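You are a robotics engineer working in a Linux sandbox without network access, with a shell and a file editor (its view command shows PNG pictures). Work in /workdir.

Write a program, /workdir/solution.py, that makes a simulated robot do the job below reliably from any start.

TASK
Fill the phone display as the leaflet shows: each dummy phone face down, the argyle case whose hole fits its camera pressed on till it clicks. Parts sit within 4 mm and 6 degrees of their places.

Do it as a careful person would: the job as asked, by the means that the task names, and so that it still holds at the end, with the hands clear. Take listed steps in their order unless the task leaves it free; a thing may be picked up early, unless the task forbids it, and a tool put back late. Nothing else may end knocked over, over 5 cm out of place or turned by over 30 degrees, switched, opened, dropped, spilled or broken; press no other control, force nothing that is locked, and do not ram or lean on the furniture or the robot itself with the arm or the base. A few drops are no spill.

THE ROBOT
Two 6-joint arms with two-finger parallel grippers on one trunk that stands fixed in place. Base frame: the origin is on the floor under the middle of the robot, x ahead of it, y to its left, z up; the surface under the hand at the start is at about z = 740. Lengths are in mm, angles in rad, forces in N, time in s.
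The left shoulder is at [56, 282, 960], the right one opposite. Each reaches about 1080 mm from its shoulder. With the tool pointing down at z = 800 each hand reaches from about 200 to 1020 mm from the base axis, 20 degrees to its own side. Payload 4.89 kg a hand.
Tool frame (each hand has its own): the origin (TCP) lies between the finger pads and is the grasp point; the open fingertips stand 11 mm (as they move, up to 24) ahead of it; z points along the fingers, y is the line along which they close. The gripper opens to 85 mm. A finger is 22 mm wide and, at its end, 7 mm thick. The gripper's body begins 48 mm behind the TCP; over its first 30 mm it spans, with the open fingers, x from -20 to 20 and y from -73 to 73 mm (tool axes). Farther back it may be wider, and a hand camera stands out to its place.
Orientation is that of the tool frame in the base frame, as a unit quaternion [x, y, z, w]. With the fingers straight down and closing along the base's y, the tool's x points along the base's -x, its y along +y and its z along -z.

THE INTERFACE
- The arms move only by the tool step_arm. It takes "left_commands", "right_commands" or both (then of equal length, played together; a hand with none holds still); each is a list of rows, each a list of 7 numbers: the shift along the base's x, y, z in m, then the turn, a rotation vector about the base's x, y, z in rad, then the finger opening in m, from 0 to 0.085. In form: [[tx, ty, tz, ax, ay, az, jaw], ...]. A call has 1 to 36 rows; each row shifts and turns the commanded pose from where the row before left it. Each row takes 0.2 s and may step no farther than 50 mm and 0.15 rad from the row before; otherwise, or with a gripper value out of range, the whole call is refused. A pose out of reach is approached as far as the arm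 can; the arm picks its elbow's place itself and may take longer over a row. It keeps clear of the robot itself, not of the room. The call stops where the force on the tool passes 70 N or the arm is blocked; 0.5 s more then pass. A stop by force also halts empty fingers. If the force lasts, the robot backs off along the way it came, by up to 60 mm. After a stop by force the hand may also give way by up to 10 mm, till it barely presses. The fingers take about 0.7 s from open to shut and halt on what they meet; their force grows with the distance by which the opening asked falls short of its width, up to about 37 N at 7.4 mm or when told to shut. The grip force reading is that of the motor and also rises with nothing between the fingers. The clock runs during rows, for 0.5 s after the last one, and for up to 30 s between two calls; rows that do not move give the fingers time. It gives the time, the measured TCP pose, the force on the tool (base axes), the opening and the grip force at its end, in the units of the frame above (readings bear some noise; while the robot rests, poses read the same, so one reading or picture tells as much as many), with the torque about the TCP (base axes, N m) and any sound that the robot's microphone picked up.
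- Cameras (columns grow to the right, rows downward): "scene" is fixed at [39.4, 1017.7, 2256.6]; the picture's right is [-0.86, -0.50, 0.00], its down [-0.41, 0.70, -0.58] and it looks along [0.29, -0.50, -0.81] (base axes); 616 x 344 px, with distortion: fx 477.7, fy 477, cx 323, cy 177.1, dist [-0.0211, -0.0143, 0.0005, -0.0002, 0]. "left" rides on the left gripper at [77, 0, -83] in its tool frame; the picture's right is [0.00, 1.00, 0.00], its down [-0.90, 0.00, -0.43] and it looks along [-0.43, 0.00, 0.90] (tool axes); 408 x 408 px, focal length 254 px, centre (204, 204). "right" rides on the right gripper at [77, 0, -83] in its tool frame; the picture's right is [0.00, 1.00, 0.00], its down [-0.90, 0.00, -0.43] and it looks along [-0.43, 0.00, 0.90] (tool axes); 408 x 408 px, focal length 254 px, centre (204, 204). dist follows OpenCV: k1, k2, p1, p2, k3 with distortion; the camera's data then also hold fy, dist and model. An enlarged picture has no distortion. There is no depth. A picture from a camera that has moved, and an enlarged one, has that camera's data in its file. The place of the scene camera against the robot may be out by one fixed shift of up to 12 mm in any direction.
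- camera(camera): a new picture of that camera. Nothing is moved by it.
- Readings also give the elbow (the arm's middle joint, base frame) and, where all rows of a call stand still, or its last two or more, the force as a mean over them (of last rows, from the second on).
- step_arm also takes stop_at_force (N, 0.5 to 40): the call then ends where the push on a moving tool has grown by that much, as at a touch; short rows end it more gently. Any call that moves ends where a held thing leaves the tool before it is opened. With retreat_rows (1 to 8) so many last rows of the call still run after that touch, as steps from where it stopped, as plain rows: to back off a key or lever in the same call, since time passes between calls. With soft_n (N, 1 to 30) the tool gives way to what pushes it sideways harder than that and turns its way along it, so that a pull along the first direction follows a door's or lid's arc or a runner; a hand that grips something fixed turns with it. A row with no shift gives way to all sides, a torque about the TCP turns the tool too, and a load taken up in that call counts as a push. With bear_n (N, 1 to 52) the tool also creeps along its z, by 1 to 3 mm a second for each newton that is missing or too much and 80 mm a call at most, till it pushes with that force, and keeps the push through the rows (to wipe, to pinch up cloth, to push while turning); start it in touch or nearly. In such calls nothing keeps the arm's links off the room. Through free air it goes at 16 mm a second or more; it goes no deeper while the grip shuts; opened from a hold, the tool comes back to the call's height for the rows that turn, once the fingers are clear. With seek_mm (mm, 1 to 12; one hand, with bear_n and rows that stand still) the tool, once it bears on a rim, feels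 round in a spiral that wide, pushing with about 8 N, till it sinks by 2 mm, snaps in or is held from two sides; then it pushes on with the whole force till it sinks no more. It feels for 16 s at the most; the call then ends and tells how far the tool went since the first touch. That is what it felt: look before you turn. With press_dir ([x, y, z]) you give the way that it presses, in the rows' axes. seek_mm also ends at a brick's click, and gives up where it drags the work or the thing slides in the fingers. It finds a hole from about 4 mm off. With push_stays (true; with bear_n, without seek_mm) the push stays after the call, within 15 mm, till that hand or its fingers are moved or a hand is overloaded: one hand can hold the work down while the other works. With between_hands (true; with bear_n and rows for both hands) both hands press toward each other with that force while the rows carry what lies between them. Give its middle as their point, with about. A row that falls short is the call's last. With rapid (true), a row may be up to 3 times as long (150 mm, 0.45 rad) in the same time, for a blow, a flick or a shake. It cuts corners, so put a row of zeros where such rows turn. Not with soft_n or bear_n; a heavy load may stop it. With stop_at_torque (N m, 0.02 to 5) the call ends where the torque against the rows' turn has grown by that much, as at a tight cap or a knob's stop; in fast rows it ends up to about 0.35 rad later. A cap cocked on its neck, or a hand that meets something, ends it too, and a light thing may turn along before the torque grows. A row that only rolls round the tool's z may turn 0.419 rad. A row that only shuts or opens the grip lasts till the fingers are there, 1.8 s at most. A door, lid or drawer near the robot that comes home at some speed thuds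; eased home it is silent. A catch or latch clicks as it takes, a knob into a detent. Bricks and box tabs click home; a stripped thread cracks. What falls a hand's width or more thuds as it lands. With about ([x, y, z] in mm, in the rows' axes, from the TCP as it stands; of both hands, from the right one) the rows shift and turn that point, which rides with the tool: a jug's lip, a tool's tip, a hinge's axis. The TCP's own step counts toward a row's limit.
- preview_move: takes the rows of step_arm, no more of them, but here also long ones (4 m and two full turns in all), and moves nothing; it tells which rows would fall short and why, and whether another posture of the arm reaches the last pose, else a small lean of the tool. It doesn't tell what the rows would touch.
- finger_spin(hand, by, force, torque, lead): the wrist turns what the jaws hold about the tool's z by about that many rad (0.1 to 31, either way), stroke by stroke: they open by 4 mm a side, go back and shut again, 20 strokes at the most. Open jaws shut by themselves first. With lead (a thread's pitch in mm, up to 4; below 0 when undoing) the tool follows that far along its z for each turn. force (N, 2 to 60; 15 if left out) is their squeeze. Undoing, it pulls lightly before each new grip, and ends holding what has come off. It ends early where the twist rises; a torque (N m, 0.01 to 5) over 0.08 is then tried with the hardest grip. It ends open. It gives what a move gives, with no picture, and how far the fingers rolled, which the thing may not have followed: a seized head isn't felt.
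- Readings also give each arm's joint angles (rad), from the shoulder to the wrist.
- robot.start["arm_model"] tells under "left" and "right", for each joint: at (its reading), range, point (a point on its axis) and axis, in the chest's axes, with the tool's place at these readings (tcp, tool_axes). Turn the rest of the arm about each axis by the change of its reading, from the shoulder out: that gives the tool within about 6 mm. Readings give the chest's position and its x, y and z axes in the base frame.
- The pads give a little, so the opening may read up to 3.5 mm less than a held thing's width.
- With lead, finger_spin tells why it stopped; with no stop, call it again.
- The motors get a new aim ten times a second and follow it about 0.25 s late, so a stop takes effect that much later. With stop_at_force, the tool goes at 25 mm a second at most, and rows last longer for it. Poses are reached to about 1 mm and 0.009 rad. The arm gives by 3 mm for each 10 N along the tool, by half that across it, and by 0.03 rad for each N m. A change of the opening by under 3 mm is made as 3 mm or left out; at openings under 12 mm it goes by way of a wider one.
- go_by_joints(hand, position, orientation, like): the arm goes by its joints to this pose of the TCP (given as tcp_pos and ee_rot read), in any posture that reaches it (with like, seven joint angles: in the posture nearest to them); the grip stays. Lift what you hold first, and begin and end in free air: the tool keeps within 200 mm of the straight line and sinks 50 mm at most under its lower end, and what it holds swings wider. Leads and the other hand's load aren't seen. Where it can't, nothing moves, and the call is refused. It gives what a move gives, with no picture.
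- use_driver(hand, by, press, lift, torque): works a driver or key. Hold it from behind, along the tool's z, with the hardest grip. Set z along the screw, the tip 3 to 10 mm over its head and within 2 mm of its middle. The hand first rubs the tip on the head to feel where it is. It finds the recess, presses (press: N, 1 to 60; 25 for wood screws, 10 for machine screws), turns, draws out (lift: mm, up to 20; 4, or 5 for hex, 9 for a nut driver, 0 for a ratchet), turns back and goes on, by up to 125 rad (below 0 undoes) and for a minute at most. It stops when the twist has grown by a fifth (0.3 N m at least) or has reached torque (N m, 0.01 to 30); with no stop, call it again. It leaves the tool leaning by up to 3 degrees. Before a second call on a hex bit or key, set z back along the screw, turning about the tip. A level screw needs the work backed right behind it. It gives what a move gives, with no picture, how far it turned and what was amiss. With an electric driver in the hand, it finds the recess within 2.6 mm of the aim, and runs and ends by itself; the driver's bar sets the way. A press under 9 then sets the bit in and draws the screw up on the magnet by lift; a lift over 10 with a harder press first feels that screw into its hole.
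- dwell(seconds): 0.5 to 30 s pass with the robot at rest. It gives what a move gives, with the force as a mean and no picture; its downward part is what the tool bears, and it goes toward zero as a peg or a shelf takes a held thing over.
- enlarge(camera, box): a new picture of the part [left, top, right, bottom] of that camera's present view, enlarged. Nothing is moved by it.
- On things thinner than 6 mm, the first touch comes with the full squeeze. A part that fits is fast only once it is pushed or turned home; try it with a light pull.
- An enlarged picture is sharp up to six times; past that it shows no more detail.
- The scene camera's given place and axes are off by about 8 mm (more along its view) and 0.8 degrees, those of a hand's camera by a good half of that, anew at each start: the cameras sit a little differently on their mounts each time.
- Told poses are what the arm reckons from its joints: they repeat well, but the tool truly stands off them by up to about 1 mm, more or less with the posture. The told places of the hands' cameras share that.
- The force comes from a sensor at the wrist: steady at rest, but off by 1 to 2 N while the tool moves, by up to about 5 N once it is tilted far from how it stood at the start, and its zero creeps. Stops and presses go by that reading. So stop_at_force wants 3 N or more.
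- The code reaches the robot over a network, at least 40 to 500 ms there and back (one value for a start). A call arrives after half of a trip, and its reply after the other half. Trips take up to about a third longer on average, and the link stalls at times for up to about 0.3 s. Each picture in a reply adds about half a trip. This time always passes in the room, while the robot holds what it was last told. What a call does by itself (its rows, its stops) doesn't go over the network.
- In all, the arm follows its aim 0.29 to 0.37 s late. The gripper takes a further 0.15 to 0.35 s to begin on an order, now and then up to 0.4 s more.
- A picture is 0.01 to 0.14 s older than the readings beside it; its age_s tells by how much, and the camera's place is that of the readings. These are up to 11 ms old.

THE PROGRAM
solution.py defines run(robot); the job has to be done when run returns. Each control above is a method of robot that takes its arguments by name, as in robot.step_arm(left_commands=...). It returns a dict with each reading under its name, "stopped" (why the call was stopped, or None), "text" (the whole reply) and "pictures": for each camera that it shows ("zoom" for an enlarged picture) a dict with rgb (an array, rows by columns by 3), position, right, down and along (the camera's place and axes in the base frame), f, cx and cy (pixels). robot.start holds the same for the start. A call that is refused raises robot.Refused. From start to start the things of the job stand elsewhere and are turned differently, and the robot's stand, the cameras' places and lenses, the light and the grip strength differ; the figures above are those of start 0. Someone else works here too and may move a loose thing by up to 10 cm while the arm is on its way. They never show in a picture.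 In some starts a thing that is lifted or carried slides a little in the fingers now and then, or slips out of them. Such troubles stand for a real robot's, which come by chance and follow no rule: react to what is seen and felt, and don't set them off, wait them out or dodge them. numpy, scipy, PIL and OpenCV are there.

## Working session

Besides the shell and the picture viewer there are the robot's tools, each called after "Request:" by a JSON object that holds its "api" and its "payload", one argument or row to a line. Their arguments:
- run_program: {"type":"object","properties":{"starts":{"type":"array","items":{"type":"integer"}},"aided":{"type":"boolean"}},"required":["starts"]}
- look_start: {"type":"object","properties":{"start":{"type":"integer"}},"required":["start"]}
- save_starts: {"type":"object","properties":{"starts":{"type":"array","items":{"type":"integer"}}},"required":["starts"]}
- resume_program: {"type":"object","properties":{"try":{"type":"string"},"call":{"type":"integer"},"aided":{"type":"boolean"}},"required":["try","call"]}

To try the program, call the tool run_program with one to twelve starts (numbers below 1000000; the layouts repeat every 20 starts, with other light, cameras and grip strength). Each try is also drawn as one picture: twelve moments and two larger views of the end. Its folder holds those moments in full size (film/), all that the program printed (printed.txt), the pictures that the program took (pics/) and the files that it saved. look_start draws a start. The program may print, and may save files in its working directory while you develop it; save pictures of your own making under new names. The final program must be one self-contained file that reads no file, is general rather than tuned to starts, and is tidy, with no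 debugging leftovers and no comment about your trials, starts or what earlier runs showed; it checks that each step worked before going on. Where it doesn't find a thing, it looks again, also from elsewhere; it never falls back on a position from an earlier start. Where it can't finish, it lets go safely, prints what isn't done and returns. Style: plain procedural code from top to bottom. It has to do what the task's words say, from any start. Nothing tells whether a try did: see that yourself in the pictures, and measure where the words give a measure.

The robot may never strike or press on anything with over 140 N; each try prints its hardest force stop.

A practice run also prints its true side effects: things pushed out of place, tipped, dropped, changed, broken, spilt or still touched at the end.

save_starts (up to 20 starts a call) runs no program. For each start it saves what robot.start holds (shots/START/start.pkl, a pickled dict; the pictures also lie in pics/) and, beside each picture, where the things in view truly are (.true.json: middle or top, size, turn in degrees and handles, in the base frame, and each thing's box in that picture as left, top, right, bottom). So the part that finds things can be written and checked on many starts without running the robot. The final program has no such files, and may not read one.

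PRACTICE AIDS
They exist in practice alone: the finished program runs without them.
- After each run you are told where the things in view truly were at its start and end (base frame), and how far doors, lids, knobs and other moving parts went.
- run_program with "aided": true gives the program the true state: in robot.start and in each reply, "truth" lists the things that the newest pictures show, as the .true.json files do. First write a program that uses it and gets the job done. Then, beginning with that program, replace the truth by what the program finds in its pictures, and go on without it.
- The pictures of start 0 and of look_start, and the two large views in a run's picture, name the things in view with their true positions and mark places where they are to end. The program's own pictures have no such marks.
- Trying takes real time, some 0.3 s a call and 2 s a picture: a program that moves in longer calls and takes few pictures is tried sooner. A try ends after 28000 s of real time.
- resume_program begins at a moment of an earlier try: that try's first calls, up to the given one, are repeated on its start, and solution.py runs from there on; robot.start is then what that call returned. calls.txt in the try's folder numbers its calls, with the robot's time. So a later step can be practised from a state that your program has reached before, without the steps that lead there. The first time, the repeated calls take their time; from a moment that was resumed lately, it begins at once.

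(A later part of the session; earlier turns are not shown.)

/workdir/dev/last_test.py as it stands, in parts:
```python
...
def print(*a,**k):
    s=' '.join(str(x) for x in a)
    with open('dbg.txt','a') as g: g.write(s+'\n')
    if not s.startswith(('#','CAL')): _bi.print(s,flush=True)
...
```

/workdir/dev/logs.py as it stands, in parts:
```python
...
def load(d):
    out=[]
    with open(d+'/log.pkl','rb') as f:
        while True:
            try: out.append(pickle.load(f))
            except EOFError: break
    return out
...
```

```bash
cd /workdir; sed -n 895,1345p solution.py
```

```text
    poses = [fit(views, name, start, spread) for start, spread, _ in starts]
    scores = [agreement(views, name, pose) * favour for pose, (_, _, favour) in zip(poses, starts)]
    best = int(np.argmax(scores))
    return refine(views, name, poses[best], starts[best][1])


# ---------------------------------------------------------------- choosing arm and grip

def grip_pose(width, along, pitch, flip=0, clearance=2.5):
    """The tool in a part's frame, with the fingertips at this opening just above the underside."""
    height = clearance + 11.0 * abs(np.sin(np.radians(pitch)))
    return shift(along, 0, height) @ turn("z", flip) @ turn("y", pitch) @ DOWN @ shift(z=-fingertip(width))


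def strain(job, hand, pose):
    """How awkward it is for this arm to work at this pose and to look at it from above."""
    if not in_reach(job, hand, pose, raised(pose, 50.0), raised(pose, LOOK_HEIGHT)):
        return np.inf
    bearing, span, roll = posture(job, hand, pose)
    crossing = -SIDE[hand] * bearing
    return 0.3 * max(0, crossing - 30) + 0.2 * max(0, 190 - span, span - 780) + 0.3 * max(0, abs(roll) - 150)


def finger_room(job, name, pose, along):
    """The free width for a finger on the part's left and on its right; the finger leans as the part does."""
    gaps = np.arange(2.0, 27.0)
    finger = np.array(list(itertools.product((-14, -5, 5, 14), [0], (4, 8, 12, 16)))) + [along, 0, 0]
    rooms = []
    for side in (1, -1):
        points = apply(pose, finger + np.outer(side * (shape(name)[1] + gaps), [0, 1, 0])[:, None])
        blocked = np.zeros(len(gaps), bool)
        for top, half in footprints(job, name):
            blocked |= ((outside(top, half, points) < 0) & (apply(inverse(top), points)[..., 2] < 0)).any(1)
        rooms.append(gaps[blocked].min(initial=gaps[-1]))
    return np.array(rooms)


def ways(job, name, pose, target, on_mat=False):
    """Each way to take the part from this pose to the target, best first.

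    A pocket allows fewer grips than the mat. A grip that was used twice in vain gives way to others.
    """
    alongs, flips = ((0, 16, -16, 36, -36), (0, 180)) if on_mat else ((0, 16, -16), (0,))
    found = []
    for along in alongs:
        rooms = finger_room(job, name, pose, along)
        for hand, flip, pitch in itertools.product(HANDS, flips, (0, 10, -10, 20, -20)):
            kind, grip = (hand, flip, along, pitch), grip_pose(2 * shape(name)[1], along, pitch, flip)
            cost = strain(job, hand, pose @ grip)
            if cost < np.inf:
                cost += strain(job, hand, target @ grip) + 3 * np.maximum(0, 20 - rooms).sum()
                cost += pitch ** 2 / 10 + (along / 8) ** 2 + 2 * (hand != job["active"])
                cost += 100 * (rooms.min() < FINGER_ROOM) + 12 * (job["grips used"].count(kind) // 2)
            if cost < np.inf:
                found.append({"cost": cost, "kind": kind, "hand": hand, "grip": grip, "rooms": rooms, "target": target})
    return sorted(found, key=lambda way: way["cost"])


def free_spots(job, name):
    """Poses on the mat with room all round, spread out, the roomiest first."""
    rim = rounded(*shape(name)[:2], 0.0, 20.0)[0]
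    middles = grid(job["mat"], MAT_HALF[0], MAT_HALF[1], 15.0).reshape(-1, 3)
    spots = []
    for yaw in heading(job["mat"]) + np.array([0, 60, -60]):
        points = middles[:, None] + apply(turn("z", yaw), rim)
        room = np.min([outside(top, half, points).min(1) for top, half in footprints(job, name)], 0)
        room[outside(job["mat"], MAT_HALF, points).max(1) > -8.0] = 0.0
        room = np.minimum(room, 50.0) - 0.01 * np.linalg.norm(middles - job["mat"][:3, 3], axis=1)
        while room.max() > 18.0:
            middle = middles[room.argmax()]
            spots.append(level(*middle, yaw))
            room[np.linalg.norm(middles - middle, axis=1) < 70.0] = 0.0
    return spots


def choose_way(job, name, target, aside=False):
    """The best way to the target; or to a spot on the mat, if the target is better reached from there."""
    pose = job["parts"][name]
    options = [] if aside else ways(job, name, pose, target)
    if not options or options[0]["cost"] > 30.0:
        for spot in free_spots(job, name):
            onward = ways(job, name, spot, target)
            if onward and not close(spot, pose, 30.0, 20.0):
                options += [{**way, "cost": way["cost"] + onward[0]["cost"] + 30.0}
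                            for way in ways(job, name, pose, spot, on_mat=True)[:3]]
    for way in sorted(options, key=lambda option: option["cost"])[:12]:
        hand, pick, drop = way["hand"], pose @ way["grip"], way["target"] @ way["grip"]
        take_turn(job, hand)
        if route_clear(job, hand, [raised(pick, LOOK_HEIGHT), pick, raised(pick, 50.0), raised(drop, 45.0), drop]):
            return way
    raise Trouble(f"neither arm can move the {name}")


# ---------------------------------------------------------------- handling

def inspect(job, name, hand):
    """Look at the part from above and from both sides, and note its exact pose."""
    for height in (190.0, 215.0, 170.0):
        views = [look_at(job, apply(job["parts"][name], [0, 0, 12.0]), height, hand)]
        note_parts(job, views)
        guess = job["parts"][name]
        views += [look_at(job, apply(guess, [0, 0, 12.0]) + [0, side, 0], height, hand) for side in (70.0, -70.0)]
        pose = orient(views, name, locate(job, views, name, guess))
        if plain_to_see(views, name, pose):
            job["parts"][name] = pose
            return
        search(job, name)
    raise Trouble("it could not be made out")


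def confirm(job, name, way):
    """Come close over the grip and make sure that the part still lies there."""
    hand, pose = way["hand"], job["parts"][name]
    travel(job, hand, raised(pose @ way["grip"], LOOK_HEIGHT))
    go(job, hand, raised(pose @ way["grip"], 45.0))
    view = look(job, hand)
    seen = fit([view], name, pose, FLAT, (2.5, 1.5, 1.0))
    if not outlined(view, name, seen) or not close(seen, pose, 3.5, 3.0):
        raise Trouble("it does not lie as it did")


def grasp(job, name, way):
    """Lower the fingers beside the part, close them, and lift it. In a tight gap the top of its sides will do."""
    hand, width = way["hand"], 2 * shape(name)[1]
    margins = np.clip((way["rooms"] - 8.0) / 2, 0.5, 8.0)
    goal = job["parts"][name] @ shift(y=(margins[0] - margins[1]) / 2) @ way["grip"]
    job["jaw"][hand] = width + margins.sum()
    go(job, hand, goal @ shift(z=-35.0))
    go(job, hand, goal @ shift(z=-16.0), within=1.0)
    short = distance(tool(job, hand), goal) if touch(job, hand, goal, 4.0, 5.0) else 0.0
    if short > 7.0:
        raise Trouble("a finger met something on the way down")
    set_jaw(job, hand, width - SQUEEZE)
    if abs(opening(job, hand) - width) > 3.5:
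        raise Trouble("the fingers did not close on its sides")
    job["held"] = {"name": name, "hand": hand, "grip": raised(way["grip"], short), "from": job["parts"].pop(name)}
    go(job, hand, raised(tool(job, hand), max(20.0, CARRY_Z - job["held"]["from"][2, 3])), 15.0)


def still_held(job):
    held = job["held"]
    return held is not None and abs(opening(job, held["hand"]) - 2 * shape(held["name"])[1]) < 4.0


def measure_grip(job, view):
    """See how the part now sits in the fingers."""
    name = job["held"]["name"]
    if not still_held(job):
        raise Trouble("it slipped out of the fingers")
    expected = view["tool"] @ inverse(job["held"]["grip"])
    pose = fit([view], name, expected, UNMOVED, NARROW)
    best = 1.15 * agreement([view], name, pose) + 0.03
    for x, z, pitch in itertools.product((0, -5, 5, -11, 11), (0, -4), (0, -7, 7)):
        other = fit([view], name, expected @ shift(x, 0, z) @ turn("y", pitch), SLIPPED)
        score = agreement([view], name, other)
        if score > best:
            pose, best = other, score
    if not outlined(view, name, pose):
        raise Trouble("it could not be made out in the fingers")
    job["held"]["grip"] = inverse(pose) @ view["tool"]


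def hover(job, target, height, within=2.0):
    go(job, job["held"]["hand"], raised(target, height) @ job["held"]["grip"], 35.0, within)


def lift_off(job, hand, height):
    """Go straight up from a part; the fingers open with the next move."""
    rise(job, hand, tool(job, hand)[2, 3] + height)
    job["jaw"][hand] = OPEN


def lay_down(job, target):
    """Lower the held part until it touches, and let go."""
    name, hand, grip = (job["held"][key] for key in ("name", "hand", "grip"))
    touch(job, hand, raised(target, -6.0) @ grip)
    job["parts"][name] = tool(job, hand) @ inverse(grip)
    set_jaw(job, hand, 2 * shape(name)[1] + 12.0)
    job["held"] = None
    lift_off(job, hand, 30.0)


def put_on(job, spot):
    """Carry the held part to a free spot and lay it there."""
    hover(job, spot, max(15.0, CARRY_Z - spot[2, 3]))
    hover(job, spot, 18.0)
    lay_down(job, spot)


def put_in_pocket(job, seat):
    """Carry the held part to its seat on the display, measuring both anew from close by, and lay it there."""
    name, hand = job["held"]["name"], job["held"]["hand"]
    for back in (0.0, 20.0, 40.0):
        hover(job, job["display"] @ shift(-back) @ seat, CARRY_Z - job["display"][2, 3])
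        view = look(job, hand)
        if shows_band(job, view):
            break
    measure_grip(job, view)
    follow_display(job, view)
    low = 11.0 if name in PHONES else 20.0
    hover(job, job["display"] @ seat, low)
    view = look(job, hand)
    measure_grip(job, view)
    if shows_band(job, view):
        follow_display(job, view)
    hover(job, job["display"] @ seat, low, 0.4)
    lay_down(job, job["display"] @ seat)


def let_go(job):
    """After trouble: put back what is still held, and get the open hand clear."""
    held = job["held"]
    if still_held(job):
        try:
            put_on(job, held["from"])
        except Trouble as trouble:
            print(f"{held['name']}: {trouble}")
    if still_held(job):
        here = tool(job, held["hand"]) @ inverse(held["grip"])
        lay_down(job, raised(here, TABLE_Z - here[2, 3]))
    if job["held"] is not None:
        here = tool(job, held["hand"]) @ inverse(held["grip"])
        job["parts"][held["name"]], job["held"] = level(*here[:2, 3], job["mat"][2, 3], heading(here)), None
    hand = job["active"]
    if job["jaw"][hand] < 2 * PHONE_SHAPE[1]:
        set_jaw(job, hand, min(OPEN, opening(job, hand) + 12.0))
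    rise(job, hand, TABLE_Z + 110.0)
    set_jaw(job, hand, OPEN)


def set_fingertips_on(job, spot):
    """Lower the nearly shut fingers of the better placed hand onto a spot, or just past it; give that hand."""
    options = []
    for hand, flip, along, pitch in itertools.product(HANDS, (0, 180), (0, 11, -11), (0, 10, -10, 20, -20)):
        pose = spot @ turn("z", flip) @ grip_pose(20.0, along, pitch, clearance=0.0)
        cost = strain(job, hand, pose) + flip + abs(pitch) + abs(along + 11 * np.sign(pitch)) / 2
        options.append((cost + 5 * (hand != job["active"]), hand, pose))
    _, hand, pose = min(options, key=lambda option: option[0])
    travel(job, hand, raised(pose, 50.0))
    set_jaw(job, hand, 20.0)
    go(job, hand, raised(pose, 14.0))
    touch(job, hand, raised(pose, -6.0))
    return hand


def slide_clear(job, name, rooms):
    """Slide the part away from a neighbour that leaves no room for a finger.

    On the display it is drawn aside by its top, each time at another spot; level fingertips on its free side
    also tip it out of a gap. The mat grips too well for that: there it is pushed by an end.
    """
    pose = job["parts"][name]
    if ground(job, pose) > job["mat"][2, 3]:
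        side = 1.0 if rooms[0] > rooms[1] else -1.0
        spot = level(*apply(pose, [next(job["slide spots"]), 9.0 * side, 12.0]), heading(pose))
        draw = spot @ shift(y=16.0 * side) @ inverse(spot)
        moved = draw @ pose
        hand = set_fingertips_on(job, spot)
        glide(job, hand, draw @ tool(job, hand), 2.0, bear_n=6, press_dir=[0, 0, -1])
    else:
        pushes = [(finger_room(job, name, pose @ shift(sign * far), sign * 36.0).min() < 16.0, far,
                   distance(pose @ shift(sign), job["mat"]), sign) for far in (12, 24, 38) for sign in (1, -1)]
        _, far, _, sign = min(pushes)
        moved = pose @ shift(sign * far)
        hand = set_fingertips_on(job, pose @ shift(-sign * (shape(name)[0] + 20.0), 0.0, 10.0))
        touch(job, hand, moved @ shift(sign * 9.0) @ inverse(pose) @ tool(job, hand), 3.0, 14.0)
    job["parts"][name] = moved
    lift_off(job, hand, 40.0)


def bring(job, name, seat, aside=False):
    """Take the part to its seat on the display, by way of a spot on the mat if need be.

    A cramped part is slid clear once; after that the fingers feel their way into what room there is.
    """
    slid = False
    for _ in range(4):
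        if name in job["parts"] and failures(job, name, job["parts"][name]) >= 2:
            del job["parts"][name]
        if name not in job["parts"]:
            search(job, name)
        job["tried"].append((name, job["parts"][name]))
        target = job["display"] @ seat
        inspect(job, name, choose_way(job, name, target, aside)["hand"])
        way = choose_way(job, name, target, aside)
        job["grips used"].append(way["kind"])
        confirm(job, name, way)
        if way["rooms"].min() < FINGER_ROOM and not slid:
            slide_clear(job, name, way["rooms"])
            slid = True
            continue
        grasp(job, name, way)
        measure_grip(job, look(job, way["hand"]))
        job["tried"].clear()
        if way["target"] is target:
            put_in_pocket(job, seat)
            return
        put_on(job, way["target"])
        if aside:
            return
    raise Trouble("no arm got it to the display")


def check_pocket(job, name, height=170.0):
    """Look at the part's pocket; give the part's pose on the display if it lies about there, else None."""
    seat = pocket(place_of(name))
    view = look_at(job, apply(job["display"] @ seat, [-20.0, 0, 0]), height, job["active"])
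    follow_display(job, view)
    pose = orient([view], name, refine([view], name, job["display"] @ seat, FLAT))
    if not outlined(view, name, pose) or colour_miss(view, name, pose) > 1.5:
        return None
    job["parts"][name] = pose
    return inverse(job["display"]) @ pose


def press(job, name):
    """Press the case down with the fingertips until it clicks."""
    hand = set_fingertips_on(job, job["display"] @ pocket(place_of(name)) @ shift(z=14.0))
    for force in (34, 48):
        if name not in job["clicked"]:
            play(job, hand, still(job, hand, 14), bear_n=force, soft_n=3, press_dir=[0, 0, -1])
    lift_off(job, hand, 40.0)


# ---------------------------------------------------------------- the job

def new_job(robot):
    start = robot.start
    shoulders = {hand: np.add(start["arm_model"][hand]["point"][0], start["chest position"]) for hand in HANDS}
    return {"robot": robot, "reading": start, "shoulder": shoulders, "jaw": dict.fromkeys(HANDS, OPEN),
            "active": HANDS[0], "mount": {hand: np.zeros(6) for hand in HANDS},
            "mat tone": dict.fromkeys(HANDS, tones(MAT_COLOUR)), "mat": None, "display": None,
            "display lost": False, "parts": {}, "held": None, "working on": None, "tried": [], "grips used": [],
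            "slide spots": None, "clicked": set(), "done": set()}


def get_bearings(job, _):
    """Find the display, calibrate both hand cameras on it, and look for the parts."""
    for hand in HANDS:
        park(job, hand)
    find_display(job)
    heights = []
    for hand in HANDS:
        calibrate(job, hand)
        heights.append(job["display"][2, 3])
    job["mat"] = job["display"] @ shift(MAT_X, 0, np.mean(heights) - heights[-1] - PLATE_THICKNESS)
    survey(job, -140, 380)


def seated(pose, name, within):
    return pose is not None and close(pose, pocket(place_of(name)), within, within)


def seat_phone(job, name):
    job["done"].discard(name)
    bring(job, name, pocket(place_of(name)))
    if not seated(check_pocket(job, name), name, 2.5):
        raise Trouble("it does not lie well in its pocket")
    job["done"].add(name)


def bare_phone(job, name):
    """The pose on the display of this case's phone, with the case out of the way.

    None if it is in the case, or may be, since it left its pocket along with the case and lies nowhere else.
    """
    home, phone = pocket(place_of(name)), PHONES[place_of(name)]
    in_the_way = name in job["parts"] and close(job["parts"][name], job["display"] @ home, 50.0, 181.0)
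    if in_the_way:
        bring(job, name, home, aside=True)
    pose = check_pocket(job, phone)
    if in_the_way and pose is None:
        job["done"].discard(phone)
    if name in job["clicked"] or pose is None and phone not in job["done"]:
        job["parts"].pop(phone, None)
        if name in job["clicked"] or phone not in survey(job, -140, 380):
            return None
    if not seated(pose, phone, 3.5):
        find_display_again(job)
        pose = check_pocket(job, phone)
    if not seated(pose, phone, 3.5):
        persist(job, seat_phone, phone)
        raise Trouble("its phone had to be seated again")
    return pose


def fit_case(job, name):
    """Lay the case on its phone and press it home."""
    home, under = pocket(place_of(name)), bare_phone(job, name)
    if under is not None:
        home = level(*(0.7 * under[:2, 3] + 0.3 * home[:2, 3]), 0.0, 0.7 * heading(under))
    bring(job, name, home)
    if not seated(check_pocket(job, name), name, 4.5):
        raise Trouble("it does not lie well on its phone")
    if name not in job["clicked"]:
        press(job, name)
    if name not in job["clicked"]:
        raise Trouble("it did not click")
    job["done"] |= {name, PHONES[place_of(name)]}


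def check_finished(job, name):
    """Make sure that the cased phone lies in its pocket; put it back there if two looks say that it does not."""
    if name in job["done"]:
        if seated(check_pocket(job, name), name, 3.0):
            return
        find_display_again(job)
        if seated(check_pocket(job, name, 220.0), name, 3.0):
            return
        job["done"].remove(name)
    fit_case(job, name)


def persist(job, step, name):
    """Do a step, starting it afresh after each trouble; tell whether it worked."""
    job["tried"], job["grips used"], job["slide spots"] = [], [], itertools.cycle((0.0, -34.0, 34.0))
    for _ in range(8):
        job["working on"] = name
        try:
            if job["display lost"]:
                find_display_again(job)
            step(job, name)
            return True
        except (Trouble, job["robot"].Refused) as trouble:
            print(f"{name}: {trouble}")
            let_go(job)
    return False


def run(robot):
    job = new_job(robot)
    try:
        for hand in HANDS:
            draw_back(job, hand)
        if persist(job, get_bearings, "display"):
            # Each list is gone through twice: a part may be easier to take once its neighbours are gone.
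            for name in PHONES * 2:
                if name not in job["done"]:
                    persist(job, seat_phone, name)
            for phone, name in zip(PHONES * 2, CASES * 2):
                if phone in job["done"] and name not in job["done"]:
                    persist(job, fit_case, name)
            for name in [name for name in CASES if name in job["done"]]:
                persist(job, check_finished, name)
        for hand in HANDS:
            park(job, hand)
    except (Trouble, robot.Refused) as trouble:
        print(f"Stopped: {trouble}")
    missing = [name for name in PHONES + CASES if name not in job["done"]]
    print("Not done: " + ", ".join(missing) if missing else "The display is filled.")
```

```bash
cd /workdir; tail -70 runs/038_start14/dbg.txt | cut -c1-220; tail -5 runs/038_start14/calls.txt | cut -c1-200
```

```text
#226 display display      (574.1 16.9 759.0) h0.3 s0.0 err(1.1 0.9 1.7) dh0.3 T0 
#229 laid    blue case    (580.2 103.3 765.1) h0.3 s0.2 rel(-0.0 -0.0 6.1 -0.1 0.2 0.1) 
#234 pocket  blue case    (580.8 103.2 758.8) h0.1 s0.0 err(1.8 1.2 0.3) dh0.1 T0 rel(0.1 1.1 -0.3 0.0 -0.0 -0.2) 0.50 0.55 0.41 3.56
#240 pressed blue case    (581.1 103.0 794.7) h0.5 s0.5 True
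#244 pocket  black phone  (579.6 17.1 757.8) h0.1 s0.0 err(0.6 1.1 0.8) dh0.1 T0 rel(-1.3 0.1 -1.0 0.0 -0.0 -0.2) 0.68 0.77 0.39 0.84
#252 inspect pink case    (403.8 -29.7 748.9) h-1.8 s0.1 err(0.8 1.3 1.4) dh0.2 T0 rel(-0.1 -0.0 -0.3 -0.2 0.0 -0.0) 0.77 0.76 0.74
#256 confirm pink case    (404.2 -29.3 748.8) h-1.7 s0.2 err(1.2 1.7 1.3) dh0.3 T0 rel(0.4 0.3 -0.1 -0.0 0.1 0.1) 0.73 0.76 0.10 1.52
#256 way     pink case    (579.9 17.1 758.8) h0.2 s0.0 rel(-0.0 0.0 21.7 0.0 180.0 0.0) 1.10 right [26. 26.] True
#262 grip    pink case    (404.4 -28.5 797.7) h-1.7 s0.1 err(0.4 1.5 1.2) dh0.3 T0 rel(0.1 0.9 0.2 -0.1 -0.1 0.2) 0.82 0.78 [0.82 0.79 0.76 0.8 ]
#264 grip    pink case    (579.9 17.1 797.6) h-0.1 s0.0 err(0.9 1.1 1.1) dh-0.1 T0 rel(0.4 -0.2 -0.5 0.0 0.1 0.1) 0.80 0.76 [0.74 0.76 0.83 0.78]
#264 display display      (573.8 17.0 759.0) h0.3 s0.0 err(0.8 1.0 1.7) dh0.3 T0 0.00
#266 grip    pink case    (579.8 16.9 778.6) h0.4 s0.7 err(0.8 0.9 1.1) dh0.4 T1 rel(0.3 0.3 0.1 -0.0 0.0 -0.1) 0.83 0.76 [0.75 0.77 0.76 0.78]
#266 display display      (573.9 17.0 759.0) h0.3 s0.0 err(0.9 1.0 1.8) dh0.3 T0 
#270 laid    pink case    (579.9 17.1 760.5) h-0.1 s0.1 rel(-0.1 0.0 1.5 0.1 0.0 -0.2) 
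#275 pocket  pink case    (579.2 16.7 759.4) h0.0 s0.1 err(1.2 0.7 0.9) dh0.0 T1 rel(-1.6 -0.1 0.7 0.0 0.1 -0.3) 0.66 0.74 0.40 1.54
#281 pressed pink case    (581.6 17.5 795.0) h0.5 s0.4 True
#285 pocket  green phone  (580.7 -69.0 758.2) h0.1 s0.0 err(0.7 1.0 1.2) dh0.1 T0 rel(-0.1 -0.8 -0.8 -0.0 0.0 -0.2) 0.72 0.76 0.20 1.53
#293 inspect purple case  (404.3 -287.9 748.3) h-0.7 s0.1 err(1.3 1.1 0.8) dh0.3 T0 rel(-0.1 0.2 -0.1 0.3 -0.0 -0.0) 0.66 0.61 0.60
#297 confirm purple case  (404.6 -286.8 748.3) h-1.7 s0.1 err(-2.4 65.2 -0.2) dh2.3 T0 rel(0.3 1.1 -0.0 -0.0 -0.0 -1.0) 0.00 0.05 2.70 0.01
purple case: it does not lie as it did
#301 pocket  green phone  (580.6 -68.6 758.1) h0.1 s0.0 err(0.6 1.4 1.1) dh0.1 T0 rel(-0.1 -0.8 -0.7 -0.0 0.0 -0.1) 0.72 0.75 0.18 1.51
#309 inspect purple case  (408.9 -354.5 748.5) h-4.4 s0.1 err(0.9 0.5 1.0) dh0.6 T0 rel(0.0 -0.3 -0.5 0.7 -0.5 0.2) 0.62 0.62 0.59
#313 confirm purple case  (409.5 -354.3 748.0) h-4.6 s0.1 err(1.5 0.7 0.5) dh0.4 T0 rel(0.6 0.3 -0.6 0.0 0.1 -0.2) 0.63 0.66 0.09 1.12
#313 way     purple case  (580.7 -68.3 758.9) h0.2 s0.0 rel(-0.0 0.0 21.7 0.0 180.0 0.0) 0.00 right [26. 26.] True
#319 grip    purple case  (409.2 -353.7 797.5) h-4.5 s0.3 err(1.2 1.3 1.0) dh0.5 T0 rel(0.2 1.1 0.1 0.1 -0.0 -0.0) 0.75 0.65 [0.72 0.7  0.61 0.75]
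#0 DROP purple case 4 20 0 t=506.4
#330 inspect purple case  (582.9 -47.8 765.6) h-0.7 s12.9 err(1.1 0.6 1.0) dh0.3 T12 rel(0.3 1.3 -2.1 10.2 0.5 0.0) 0.47 0.67 0.63
#334 confirm purple case  (583.0 -47.4 765.5) h-0.9 s12.9 err(1.2 1.0 0.8) dh0.1 T12 rel(0.1 0.4 -0.0 0.0 0.1 -0.1) 0.64 0.71 0.38 1.81
#334 way     purple case  (571.8 -283.4 749.1) h0.3 s0.0 rel(-0.0 0.0 21.7 0.0 180.0 0.0) 175.00 right [ 5. 26.] False
#0 slide purple case [ 5. 26.] 13
#340 slid    purple case  (582.7 -63.8 765.6) h-0.7 s12.9 [ 5. 26.] [-1.0, 4.1, 4.4]
#349 inspect purple case  (581.9 -61.5 765.0) h0.6 s6.3 err(2.5 -11.1 2.4) dh1.6 T12 rel(0.7 -2.4 0.6 -9.2 -3.1 -1.9) 0.09 0.11 0.06
#357 inspect purple case  (581.2 -50.4 764.2) h-0.3 s13.0 err(1.2 1.1 1.5) dh0.7 T12 rel(0.0 0.9 -0.9 9.5 0.2 0.0) 0.65 0.66 0.63
#361 confirm purple case  (581.3 -50.4 764.3) h-0.4 s12.9 err(1.4 1.1 1.6) dh0.6 T12 rel(0.2 -0.0 0.1 0.0 0.0 -0.0) 0.66 0.73 0.37 1.83
#361 way     purple case  (571.8 -283.4 749.1) h0.3 s0.0 rel(-0.0 0.0 21.7 0.0 180.0 0.0) 169.00 right [ 7. 26.] False
purple case: a finger met something on the way down
#373 inspect purple case  (581.3 -50.4 764.1) h-0.4 s13.1 err(1.3 1.1 1.4) dh0.6 T12 rel(0.1 0.2 -0.2 0.6 0.7 0.3) 0.64 0.64 0.61
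#377 confirm purple case  (580.9 -50.7 764.3) h-0.5 s13.0 err(0.9 0.7 1.6) dh0.5 T12 rel(-0.4 -0.4 0.1 0.0 -0.1 -0.1) 0.63 0.70 0.40 1.82
#377 way     purple case  (497.0 -328.8 749.1) h60.3 s0.0 rel(0.0 -0.0 21.7 -180.0 0.0 0.0) 173.30 right [ 7. 26.] False
#0 slide purple case [ 7. 26.] 13
#383 slid    purple case  (581.2 -66.4 764.1) h-0.4 s13.1 [ 7. 26.] [-2.9, 0.0, 8.0]
#393 inspect purple case  (581.1 -66.7 764.6) h0.8 s1.6 err(1.1 -15.8 2.1) dh0.8 T12 rel(0.1 0.3 -0.5 -14.7 0.6 -1.2) 0.10 0.10 0.08
#401 inspect purple case  (580.8 -51.5 764.1) h0.7 s12.5 err(0.8 0.9 1.5) dh0.7 T12 rel(-0.3 0.9 -1.2 9.3 -0.4 -0.0) 0.66 0.65 0.64
#406 confirm purple case  (580.6 -52.5 762.8) h0.6 s12.5 err(0.7 -0.0 0.2) dh0.6 T12 rel(-0.2 -0.6 -1.4 0.0 0.2 -0.1) 0.56 0.65 0.49 1.91
#406 way     purple case  (568.7 316.6 749.1) h0.3 s0.0 rel(-0.0 0.0 21.7 0.0 180.0 0.0) 170.69 left [ 8. 26.] False
purple case: the fingers did not close on its sides
#431 inspect purple case  (580.3 -53.7 762.6) h1.4 s13.2 err(0.2 -0.2 -0.1) dh0.4 T12 rel(4.7 4.2 -4.4 13.1 1.2 0.7) 0.63 0.58 0.63
#435 confirm purple case  (580.1 -53.6 762.5) h1.6 s13.1 err(0.1 -0.2 -0.2) dh0.6 T12 rel(-0.2 0.1 -0.1 0.0 0.1 0.2) 0.66 0.76 0.49 1.86
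#435 way     purple case  (568.7 316.6 749.1) h0.3 s0.0 rel(-0.0 0.0 21.7 0.0 180.0 0.0) 175.69 left [ 5. 26.] False
#0 slide purple case [ 5. 26.] 13
#441 slid    purple case  (580.7 -69.7 762.6) h1.4 s13.2 [ 5. 26.] [-0.4, 0.4, 0.5]
#459 inspect purple case  (581.5 -52.6 763.9) h1.6 s13.1 err(0.5 0.9 1.2) dh0.6 T12 rel(0.2 1.1 -1.7 9.7 0.4 0.1) 0.66 0.65 0.63
#463 confirm purple case  (581.3 -53.2 764.1) h1.6 s13.0 err(0.3 0.2 1.4) dh0.6 T12 rel(-0.2 -0.6 0.1 0.0 -0.0 -0.1) 0.64 0.71 0.40 1.79
#463 way     purple case  (497.0 -328.8 749.1) h60.3 s0.0 rel(0.0 -0.0 21.7 -180.0 0.0 0.0) 167.93 right [ 9. 26.] False
purple case: the fingers did not close on its sides
#488 inspect purple case  (581.6 -53.6 764.5) h2.2 s14.1 err(0.5 1.0 0.8) dh0.2 T13 rel(0.7 1.6 -2.4 12.5 1.3 0.3) 0.68 0.66 0.64
#492 confirm purple case  (581.8 -53.4 764.4) h2.3 s14.1 err(0.8 1.2 0.7) dh0.3 T13 rel(0.2 0.2 -0.0 0.0 0.1 0.1) 0.68 0.76 0.39 1.76
#492 way     purple case  (571.8 -283.4 749.1) h0.3 s0.0 rel(-16.0 0.0 21.7 0.0 180.0 0.0) 168.00 right [10. 26.] False
#0 slide purple case [10. 26.] 14
#498 slid    purple case  (582.2 -69.6 764.5) h2.2 s14.1 [10. 26.] [-2.0, 0.3, 6.5]
#517 inspect purple case  (581.6 -53.2 764.0) h2.7 s13.2 err(0.6 1.3 1.4) dh0.7 T12 rel(0.2 1.0 -1.6 8.8 0.4 0.1) 0.66 0.65 0.64
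#521 confirm purple case  (581.8 -52.9 763.8) h2.8 s13.2 err(0.8 1.6 1.1) dh0.8 T12 rel(0.2 0.4 -0.2 -0.0 0.1 0.1) 0.65 0.74 0.46 1.65
#521 way     purple case  (571.8 -283.4 749.1) h0.3 s0.0 rel(-36.0 0.0 21.7 0.0 180.0 0.0) 81.25 right [11. 26.] False
purple case: the fingers did not close on its sides
#546 inspect purple case  (582.0 -54.2 764.4) h4.0 s13.8 err(0.9 1.3 0.7) dh0.0 T13 rel(0.5 1.3 -2.2 10.7 0.7 0.2) 0.66 0.66 0.64
#550 confirm purple case  (582.4 -54.3 764.3) h4.2 s13.8 err(1.3 1.3 0.6) dh0.2 T13 rel(0.4 -0.0 -0.1 0.0 0.1 0.2) 0.69 0.77 0.40 1.77
#550 way     purple case  (571.8 -283.4 749.1) h0.3 s0.0 rel(-16.0 0.0 21.7 0.0 180.0 0.0) 65.00 right [11. 26.] False
purple case: the fingers did not close on its sides
CAPPED
CPU 146.4
555 949.0 s step_arm
556 950.5 s step_arm
557 952.1 s step_arm
558 956.3 s step_arm
559 959.3 s step_arm
```

```bash
cd /workdir; cat dev/logs.py | head -40; python3 - <<'E'
import pickle
L=pickle.load(open('runs/038_start14/log.pkl','rb'))
print(type(L), len(L))
print(L[410] if isinstance(L,list) else list(L)[:5])
E
```

```text
import pickle,sys
def load(d):
    out=[]
    with open(d+'/log.pkl','rb') as f:
        while True:
            try: out.append(pickle.load(f))
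            except EOFError: break
    return out
if __name__=='__main__':
    L=load(sys.argv[1]); a=int(sys.argv[2]) if len(sys.argv)>2 else 0; b=int(sys.argv[3]) if len(sys.argv)>3 else len(L)
    for i,(n,kw,r) in list(enumerate(L))[a:b]:
        k={x:(len(v) if x.endswith('commands') else v) for x,v in kw.items()}
        if isinstance(r,str): print(i,n,k,'REFUSED',r); continue
        s=''
        for h in ('left','right'):
            if h+'_tcp_pos' in r and (h+'_commands' in kw or n in('start','dwell')):
                s+=f" {h} {r[h+'_tcp_pos']} F{r[h+'_ft_force']} w{r[h+'_gripper_width']} g{r[h+'_grasp_force']} q{r[h+'_joint angles']}"
        heard=[l for l in r.get('text','').split('\n') if 'heard' in l]
        print(i,n,k,r.get('time'),s,r.get('stopped') or '',heard or '')
<class 'tuple'> 3
['start', {}, {'stopped': None, 'text': 'time: 0.0\nleft_tcp_pos: [666.6, 232.3, 1041.0]\nleft_ee_rot: [0.0, 1.0, 0.0, 0.0]\nleft_ft_force: [0.0, 0.0, 0.0]\nleft_wrist_torque: [0.0, 0.0, 0.0]\nleft_gripper_width: 85.3\nleft_grasp_force: 0.1\nleft_joint angles: [0.087, 0.328, 0.0, 1.447, 1.775, 1.571, 0.087]\nleft_elbow: [196.0, 400.9, 1362.0]\nright_tcp_pos: [573.2, -354.4, 1062.6]\nright_ee_rot: [-0.002, 1.0, 0.0, 0.001]\nright_ft_force: [0.0, 0.0, 0.0]\nright_wrist_torque: [0.0, 0.0, 0.0]\nright_gripper_width: 85.3\nright_grasp_force: 0.1\nright_joint angles: [-0.136, 0.037, 0.0, 1.74, 1.78, 1.571, -0.138]\nright_elbow: [76.1, -415.0, 1384.9]\nchest position: [0.0, 0.1, 960.1]\nchest axes: [[1.0, 0.0004, 0.0], [-0.0004, 1.0, 0.0], [0.0, 0.0, 1.0]]', 'time': 0.0, 'left_tcp_pos': [666.6, 232.3, 1041.0], 'left_ee_rot': [0.0, 1.0, 0.0, 0.0], 'left_ft_force': [0.0, 0.0, 0.0], 'left_wrist_torque': [0.0, 0.0, 0.0], 'left_gripper_width': 85.3, 'left_grasp_force': 0.1, 'left_joint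 angles': [0.087, 0.328, 0.0, 1.447, 1.775, 1.571, 0.087], 'left_elbow': [196.0, 400.9, 1362.0], 'right_tcp_pos': [573.2, -354.4, 1062.6], 'right_ee_rot': [-0.002, 1.0, 0.0, 0.001], 'right_ft_force': [0.0, 0.0, 0.0], 'right_wrist_torque': [0.0, 0.0, 0.0], 'right_gripper_width': 85.3, 'right_grasp_force': 0.1, 'right_joint angles': [-0.136, 0.037, 0.0, 1.74, 1.78, 1.571, -0.138], 'right_elbow': [76.1, -415.0, 1384.9], 'chest position': [0.0, 0.1, 960.1], 'chest axes': [[1.0, 0.0004, 0.0], [-0.0004, 1.0, 0.0], [0.0, 0.0, 1.0]], 'truth': [{'name': 'white dummy phone', 'centre': [403.0, 147.0, 755.0], 'size': [54.0, 110.0, 14.0], 'yaw': -87.0, 'tilt': 0, 'foot_top_z': [748.0, 762.0]}, {'name': 'gold dummy phone', 'centre': [402.0, 491.0, 752.0], 'size': [54.0, 110.0, 14.0], 'yaw': -15.0, 'tilt': 5, 'foot_top_z': [740.0, 764.0]}, {'name': 'black dummy phone', 'centre': [403.0, 61.0, 755.0], 'size': [54.0, 110.0, 14.0], 'yaw': -92.0, 'tilt': 0, 'foot_top_z': [748.0, 762.0]}, {'name': 'green dummy phone', 'centre': [403.0, 319.0, 755.0], 'size': [54.0, 110.0, 14.0], 'yaw': -93.0, 'tilt': 0, 'foot_top_z': [748.0, 762.0]}, {'name': 'red dummy phone', 'centre': [403.0, 233.0, 755.0], 'size': [54.0, 110.0, 14.0], 'yaw': -89.0, 'tilt': 0, 'foot_top_z': [748.0, 762.0]}, {'name': 'small grey argyle case', 'centre': [403.0, -203.0, 754.0], 'size': [58.0, 114.0, 13.0], 'yaw': -87.0, 'tilt': 0, 'foot_top_z': [748.0, 761.0]}, {'name': 'small blue argyle case', 'centre': [431.0, -405.0, 754.0], 'size': [58.0, 114.0, 13.0], 'yaw': 28.0, 'tilt': 0, 'foot_top_z': [748.0, 761.0]}, {'name': 'small pink argyle case', 'centre': [403.0, -31.0, 754.0], 'size': [58.0, 114.0, 13.0], 'yaw': -92.0, 'tilt': 0, 'foot_top_z': [748.0, 761.0]}, {'name': 'small purple argyle case', 'centre': [403.0, -289.0,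 754.0], 'size': [58.0, 114.0, 13.0], 'yaw': -91.0, 'tilt': 0, 'foot_top_z': [748.0, 761.0]}, {'name': 'small clear argyle case', 'centre': [403.0, -117.0, 754.0], 'size': [58.0, 114.0, 13.0], 'yaw': -88.0, 'tilt': 0, 'foot_top_z': [748.0, 761.0]}, {'name': 'leaflet', 'centre': [790.0, 15.0, 873.0], 'size': [420.0, 193.0, 265.0], 'yaw': -90.0, 'tilt': 0, 'foot_top_z': [740.0, 1005.0]}, {'name': 'phone display', 'centre': [573.0, 15.0, 755.0], 'size': [440.0, 152.0, 14.0], 'yaw': -90.0, 'tilt': 0, 'foot_top_z': [748.0, 761.0]}, {'name': 'phone work mat', 'centre': [495.0, 15.0, 744.0], 'size': [880.0, 330.0, 8.0], 'yaw': -90.0, 'tilt': 0, 'foot_top_z': [740.0, 748.0]}, {'name': 'blue polishing cloth', 'centre': [758.0, 524.0, 758.0], 'corners': [[686.0, 578.0, 743.0], [757.0, 423.0, 741.0], [850.0, 470.0, 749.0], [812.0, 604.0, 741.0]], 'top_z': 798.0, 'own_corners': [[699.0, 597.0, 749.0], [737.0, 515.0, 741.0], [746.0, 469.0, 744.0], [812.0, 604.0, 741.0]], 'lies_open': 0.26}, {'name': 'purple t-shirt', 'centre': [819.0, -567.0, 784.0], 'corners': [[734.0, -467.0, 742.0], [755.0, -643.0, 801.0], [908.0, -638.0, 743.0], [883.0, -420.0, 747.0]], 'top_z': 884.0, 'own_corners': [[912.0, -559.0, 743.0], [808.0, -586.0, 742.0], [899.0, -439.0, 752.0], [887.0, -627.0, 741.0]], 'lies_open': 0.12, 'neck': [708.0, -535.0, 744.0]}], 'pictures': {'scene': {'position': array([  57.2,  815.3, 1380.7]), 'right': array([-0.8816, -0.4721,  0.    ]), 'down': array([-0.2789,  0.5208, -0.8068]), 'along': array([ 0.3809, -0.7113, -0.5908]), 'f': 358.2, 'cx': 323.0, 'cy': 177.1, 'fy': 357.7, 'dist': array([-0.0211, -0.0143,  0.0005, -0.0002,  0.    ]), 'model': 'radial', 'age_s': 0.118, 'rgb': array([[[108, 122, 101],
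        [109, 122, 103],
        [111, 122, 101],
        ...,
        [ 70,  65,  66],
        [ 70,  65,  64],
        [ 75,  71,  68]],

       [[111, 125, 104],
        [111, 122, 103],
        [108, 121,  99],
        ...,
        [ 67,  65,  63],
        [ 66,  63,  61],
        [ 67,  63,  62]],

       [[110, 125, 102],
        [109, 124, 100],
        [107, 121,  96],
        ...,
        [ 66,  62,  63],
        [ 66,  62,  63],
        [ 66,  61,  63]],

       ...,

       [[225, 179, 124],
        [225, 178, 124],
        [224, 176, 123],
        ...,
        [140, 111,  77],
        [139, 110,  78],
        [139, 110,  78]],

       [[226, 180, 126],
        [223, 176, 123],
        [225, 177, 125],
        ...,
        [144, 115,  80],
        [140, 111,  77],
        [135, 108,  73]],

       [[224, 178, 126],
        [229, 181, 130],
        [233, 187, 135],
        ...,
        [143, 114,  79],
        [137, 112,  77],
        [131, 107,  71]]], shape=(344, 616, 3), dtype=uint8)}, 'right': {'position': array([ 496.9, -354.3, 1146.1]), 'right': array([-3.3e-03,  1.0e+00,  8.0e-04]), 'down': array([0.9015, 0.0027, 0.4328]), 'along': array([ 0.4328,  0.0021, -0.9015]), 'f': 254.0, 'cx': 204.0, 'cy': 204.0, 'age_s': 0.021, 'rgb': array([[[137, 109,  73],
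        [139, 110,  75],
        [141, 111,  76],
        ...,
        [126, 126, 124],
        [127, 128, 125],
        [126, 126, 124]],

       [[136, 106,  72],
        [137, 107,  73],
        [138, 109,  73],
        ...,
        [126, 127, 124],
        [127, 127, 125],
        [127, 126, 124]],

       [[135, 105,  70],
        [134, 104,  69],
        [134, 105,  69],
        ...,
        [127, 126, 124],
        [128, 127, 126],
        [128, 128, 125]],

       ...,

       [[ 23,  24,  20],
        [ 23,  23,  20],
        [ 24,  24,  21],
        ...,
        [ 75,  72,  70],
        [ 74,  71,  68],
        [ 73,  70,  68]],

       [[ 25,  25,  21],
        [ 23,  23,  19],
        [ 24,  24,  20],
        ...,
        [ 75,  73,  70],
        [ 74,  71,  68],
        [ 73,  70,  68]],

       [[ 25,  25,  20],
        [ 24,  24,  20],
        [ 24,  23,  19],
        ...,
        [ 75,  72,  69],
        [ 74,  71,  68],
        [ 75,  71,  69]]], shape=(408, 408, 3), dtype=uint8)}, 'left': {'position': array([ 590. ,  232.9, 1124.5]), 'right': array([9.e-04, 1.e+00, 6.e-04]), 'down': array([ 0.9025, -0.0011,  0.4306]), 'along': array([ 4.306e-01,  1.000e-04, -9.025e-01]), 'f': 254.0, 'cx': 204.0, 'cy': 204.0, 'age_s': 0.038, 'rgb': array([[[106,  69, 107],
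        [ 99,  61,  93],
        [100,  61,  70],
        ...,
        [172, 147, 114],
        [174, 149, 116],
        [168, 146, 112]],

       [[102,  69, 102],
        [ 99,  59,  86],
        [120,  80,  80],
        ...,
        [172, 149, 115],
        [171, 146, 114],
        [169, 142, 113]],

       [[128,  99, 122],
        [105,  71,  81],
        [136,  96,  78],
        ...,
        [171, 145, 114],
        [171, 143, 111],
        [170, 142, 110]],

       ...,

       [[ 62,  61,  60],
        [ 23,  25,  24],
        [ 18,  19,  19],
        ...,
        [ 33,  33,  33],
        [ 29,  29,  31],
        [ 26,  27,  28]],

       [[ 60,  62,  61],
        [ 31,  31,  30],
        [ 19,  19,  18],
        ...,
        [ 30,  32,  31],
        [ 30,  32,  32],
        [ 32,  33,  33]],

       [[ 32,  33,  32],
        [ 25,  24,  23],
        [ 24,  22,  21],
        ...,
        [ 32,  35,  34],
        [ 31,  35,  34],
        [ 31,  32,  32]]], shape=(408, 408, 3), dtype=uint8)}}, 'arm_model': {'left': {'at': [0.08762, 0.3283, 0.0, 1.44601, 1.7743, 1.57062, 0.08674], 'range': [[-2.96706, 2.96706], [-1.65806, 1.95477], [0.0, 0.0], [0.03491, 2.86234], [-1.15192, 4.76475], [-2.96706, 2.96706], [-3.05433, 3.05433]], 'point': [[60.0, 420.0, 0.0], [47.9, 282.5, 0.0], [47.9, 282.5, 0.0], [195.9, 401.0, 402.3], [578.3, 367.4, 323.1], [567.2, 240.9, 323.1], [666.8, 232.1, 223.1]], 'axis': [[0.0, 0.0, -1.0], [0.0875, 0.9962, 0.0], [0.0, 0.0, 0.0], [0.0875, 0.9962, 0.0], [-0.0875, -0.9962, 0.0], [0.9962, -0.0875, -0.0001], [0.0001, 0.0002, 1.0]], 'slides': [False, False, False, False, False, False, False], 'tcp': [666.8, 232.1, 81.0], 'tool_axes': [[-1.0, 0.0009, 0.0001], [0.0009, 1.0, -0.0002], [-0.0001, -0.0002, -1.0]]}, 'right': {'at': [-0.13544, 0.03648, 0.0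, 1.74097, 1.77954, 1.57045, -0.1384], 'range': [[-2.96706, 2.96706], [-1.65806, 1.95477], [0.0, 0.0], [0.03491, 2.86234], [-1.15192, 4.76475], [-2.96706, 2.96706], [-3.05433, 3.05433]], 'point': [[60.0, -420.0, 0.0], [78.6, -283.3, 0.0], [78.6, -283.3, 0.0], [76.3, -415.2, 424.7], [456.4, -467.0, 344.3], [473.6, -341.1, 344.3], [572.9, -354.6, 244.5]], 'axis': [[0.0, 0.0, 1.0], [0.135, 0.9908, 0.0], [0.0, 0.0, 0.0], [0.135, 0.9908, 0.0], [-0.135, -0.9908, 0.0], [-0.9908, 0.135, -0.0021], [0.0021, 0.0, -1.0]], 'slides': [False, False, False, False, False, False, False], 'tcp': [573.2, -354.6, 102.5], 'tool_axes': [[-1.0, -0.003, -0.0021], [-0.003, 1.0, 0.0], [0.0021, 0.0, -1.0]]}}}]
```

```bash
cd /workdir; python3 dev/logs.py runs/038_start14 405 414 | cut -c1-170; echo; python3 dev/logs.py runs/038_start14 463 471 | cut -c1-170; echo;  python3 dev/logs.py runs/038_start14 521 529 | cut -c1-170; echo; python3 dev/logs.py runs/038_start14 550 558 | cut -c1-170; ls runs/038_start14/pics | tail -8
```

```text
405 step_arm {'left_commands': 3} 643.4  left [580.6, -46.9, 830.2] F[-0.2, -0.1, -0.6] w85.3 g0.1 q[0.468, 0.627, 0.0, 1.628, 2.351, 1.372, 0.489]  
406 camera {'camera': 'left'} None   
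407 step_arm {'left_commands': 2} 644.9  left [580.9, -43.2, 820.4] F[0.0, -0.9, -0.3] w67.2 g0.0 q[0.463, 0.637, 0.0, 1.641, 2.375, 1.372, 0.483]  
408 step_arm {'left_commands': 2} 646.1  left [580.9, -46.8, 802.0] F[0.1, 0.1, -0.6] w67.2 g0.0 q[0.469, 0.672, 0.0, 1.635, 2.396, 1.377, 0.489]  
409 step_arm {'left_commands': 8, 'stop_at_force': 5.0} 648.3  left [581.5, -50.4, 790.2] F[0.1, -0.5, 1.5] w67.2 g0.4 q[0.476, 0.693, 0.0, 1.639, 2.433, 1.382, 0.496] st
410 step_arm {'left_commands': 2} 650.8  left [582.0, -48.9, 796.5] F[-1.7, 3.9, 12.8] w45.6 g5.3 q[0.475, 0.682, 0.0, 1.641, 2.429, 1.388, 0.497]  
411 step_arm {'left_commands': 2} 653.2  left [582.3, -48.6, 797.1] F[0.1, -0.5, -1.4] w58.0 g0.0 q[0.475, 0.679, 0.0, 1.642, 2.429, 1.388, 0.497]  
412 step_arm {'left_commands': 3} 654.6  left [581.8, -50.6, 842.9] F[0.2, -0.4, -1.1] w58.0 g0.0 q[0.475, 0.613, 0.0, 1.613, 2.328, 1.381, 0.499]  
413 step_arm {'left_commands': 2} 655.8  left [581.4, -50.4, 850.2] F[0.1, -0.7, -0.9] w58.0 g0.0 q[0.475, 0.602, 0.0, 1.607, 2.313, 1.381, 0.499]  

463 camera {'camera': 'right'} None   
464 step_arm {'right_commands': 2} 761.9  right [580.6, -43.0, 819.5] F[-0.2, 0.0, 1.7] w66.8 g0.0 q[0.494, 0.632, 0.0, 1.59, 2.117, 1.775, -2.669]  
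465 step_arm {'right_commands': 2} 763.1  right [581.7, -47.9, 801.7] F[-0.8, 0.6, 1.5] w66.8 g0.1 q[0.487, 0.653, 0.0, 1.609, 2.159, 1.777, -2.676]  
466 step_arm {'right_commands': 8, 'stop_at_force': 5.0} 765.1  right [581.7, -50.5, 791.6] F[-0.8, 0.4, 1.9] w66.8 g0.6 q[0.48, 0.663, 0.0, 1.62, 2.182, 1.766, -2.676] s
467 step_arm {'right_commands': 2} 768.1  right [582.5, -48.9, 795.3] F[-2.8, -1.2, 9.6] w53.5 g8.2 q[0.482, 0.66, 0.0, 1.616, 2.176, 1.766, -2.677] stopped in row 2 (rig
468 step_arm {'right_commands': 2} 770.7  right [582.5, -49.2, 798.2] F[-0.5, 0.5, 0.9] w65.9 g0.1 q[0.48, 0.654, 0.0, 1.616, 2.173, 1.766, -2.679]  
469 step_arm {'right_commands': 3} 772.1  right [582.0, -49.4, 846.2] F[-0.6, 0.2, 0.8] w65.9 g0.0 q[0.48, 0.586, 0.0, 1.587, 2.073, 1.766, -2.679]  
470 step_arm {'right_commands': 2} 773.3  right [582.2, -49.3, 849.7] F[-0.6, 0.7, 1.1] w65.9 g0.0 q[0.482, 0.581, 0.0, 1.583, 2.066, 1.766, -2.679]  

521 camera {'camera': 'right'} None   
522 step_arm {'right_commands': 2} 883.1  right [546.0, -44.8, 820.7] F[0.0, -0.4, 1.5] w67.2 g0.1 q[0.52, 0.578, 0.0, 1.681, 2.147, 1.78, 0.483]  
523 step_arm {'right_commands': 2} 884.3  right [545.2, -49.8, 801.0] F[-0.3, 0.3, 1.3] w67.2 g0.1 q[0.511, 0.597, 0.0, 1.714, 2.21, 1.772, 0.473]  
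524 step_arm {'right_commands': 7, 'stop_at_force': 5.0} 886.1  right [545.3, -51.5, 791.7] F[-0.3, 0.2, 2.5] w67.2 g0.1 q[0.508, 0.613, 0.0, 1.714, 2.218, 1.77, 0.476] s
525 step_arm {'right_commands': 2} 888.6  right [545.7, -48.2, 797.1] F[-2.7, 5.3, 12.9] w45.1 g4.1 q[0.511, 0.607, 0.0, 1.71, 2.215, 1.768, 0.475]  
526 step_arm {'right_commands': 2} 890.6  right [545.8, -48.2, 796.6] F[0.1, 0.0, 0.9] w57.5 g0.0 q[0.511, 0.606, 0.0, 1.712, 2.218, 1.768, 0.473]  
527 step_arm {'right_commands': 3} 892.0  right [545.6, -51.1, 845.2] F[0.0, 0.3, 0.9] w57.5 g0.1 q[0.51, 0.534, 0.0, 1.677, 2.101, 1.775, 0.482]  
528 step_arm {'right_commands': 2} 893.2  right [545.6, -50.9, 850.2] F[-0.3, 0.2, 0.6] w57.5 g0.0 q[0.51, 0.527, 0.0, 1.674, 2.091, 1.775, 0.482]  

550 camera {'camera': 'right'} None   
551 step_arm {'right_commands': 2} 941.5  right [564.8, -45.6, 820.2] F[-0.1, 0.0, 1.4] w67.2 g0.0 q[0.506, 0.604, 0.0, 1.639, 2.142, 1.785, 0.449]  
552 step_arm {'right_commands': 2} 942.7  right [566.1, -49.1, 802.2] F[0.1, 0.1, 1.4] w67.2 g0.0 q[0.504, 0.63, 0.0, 1.653, 2.182, 1.796, 0.447]  
553 step_arm {'right_commands': 8, 'stop_at_force': 5.0} 944.9  right [566.7, -52.5, 791.2] F[0.1, -0.1, 1.6] w67.2 g0.0 q[0.494, 0.641, 0.0, 1.67, 2.217, 1.784, 0.435] s
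554 step_arm {'right_commands': 2} 947.4  right [565.6, -46.9, 797.2] F[0.2, 0.5, 0.6] w47.2 g0.1 q[0.499, 0.632, 0.0, 1.665, 2.21, 1.773, 0.442] stopped in row 2 (right 
555 step_arm {'right_commands': 2} 949.0  right [565.8, -46.7, 797.5] F[0.3, 0.3, 1.0] w59.2 g0.0 q[0.499, 0.632, 0.0, 1.665, 2.208, 1.773, 0.443]  
556 step_arm {'right_commands': 3} 950.5  right [565.9, -46.6, 849.9] F[0.1, 0.5, 0.9] w59.2 g0.1 q[0.499, 0.555, 0.0, 1.63, 2.098, 1.773, 0.443]  
557 step_arm {'right_commands': 2} 952.1  right [565.9, -46.6, 849.9] F[-0.2, 0.1, 0.8] w85.3 g0.0 q[0.499, 0.555, 0.0, 1.63, 2.096, 1.773, 0.443]  
596_right.json
596_right.png
598_right.json
598_right.png
600_right.json
600_right.png
604_right.json
604_right.png
```

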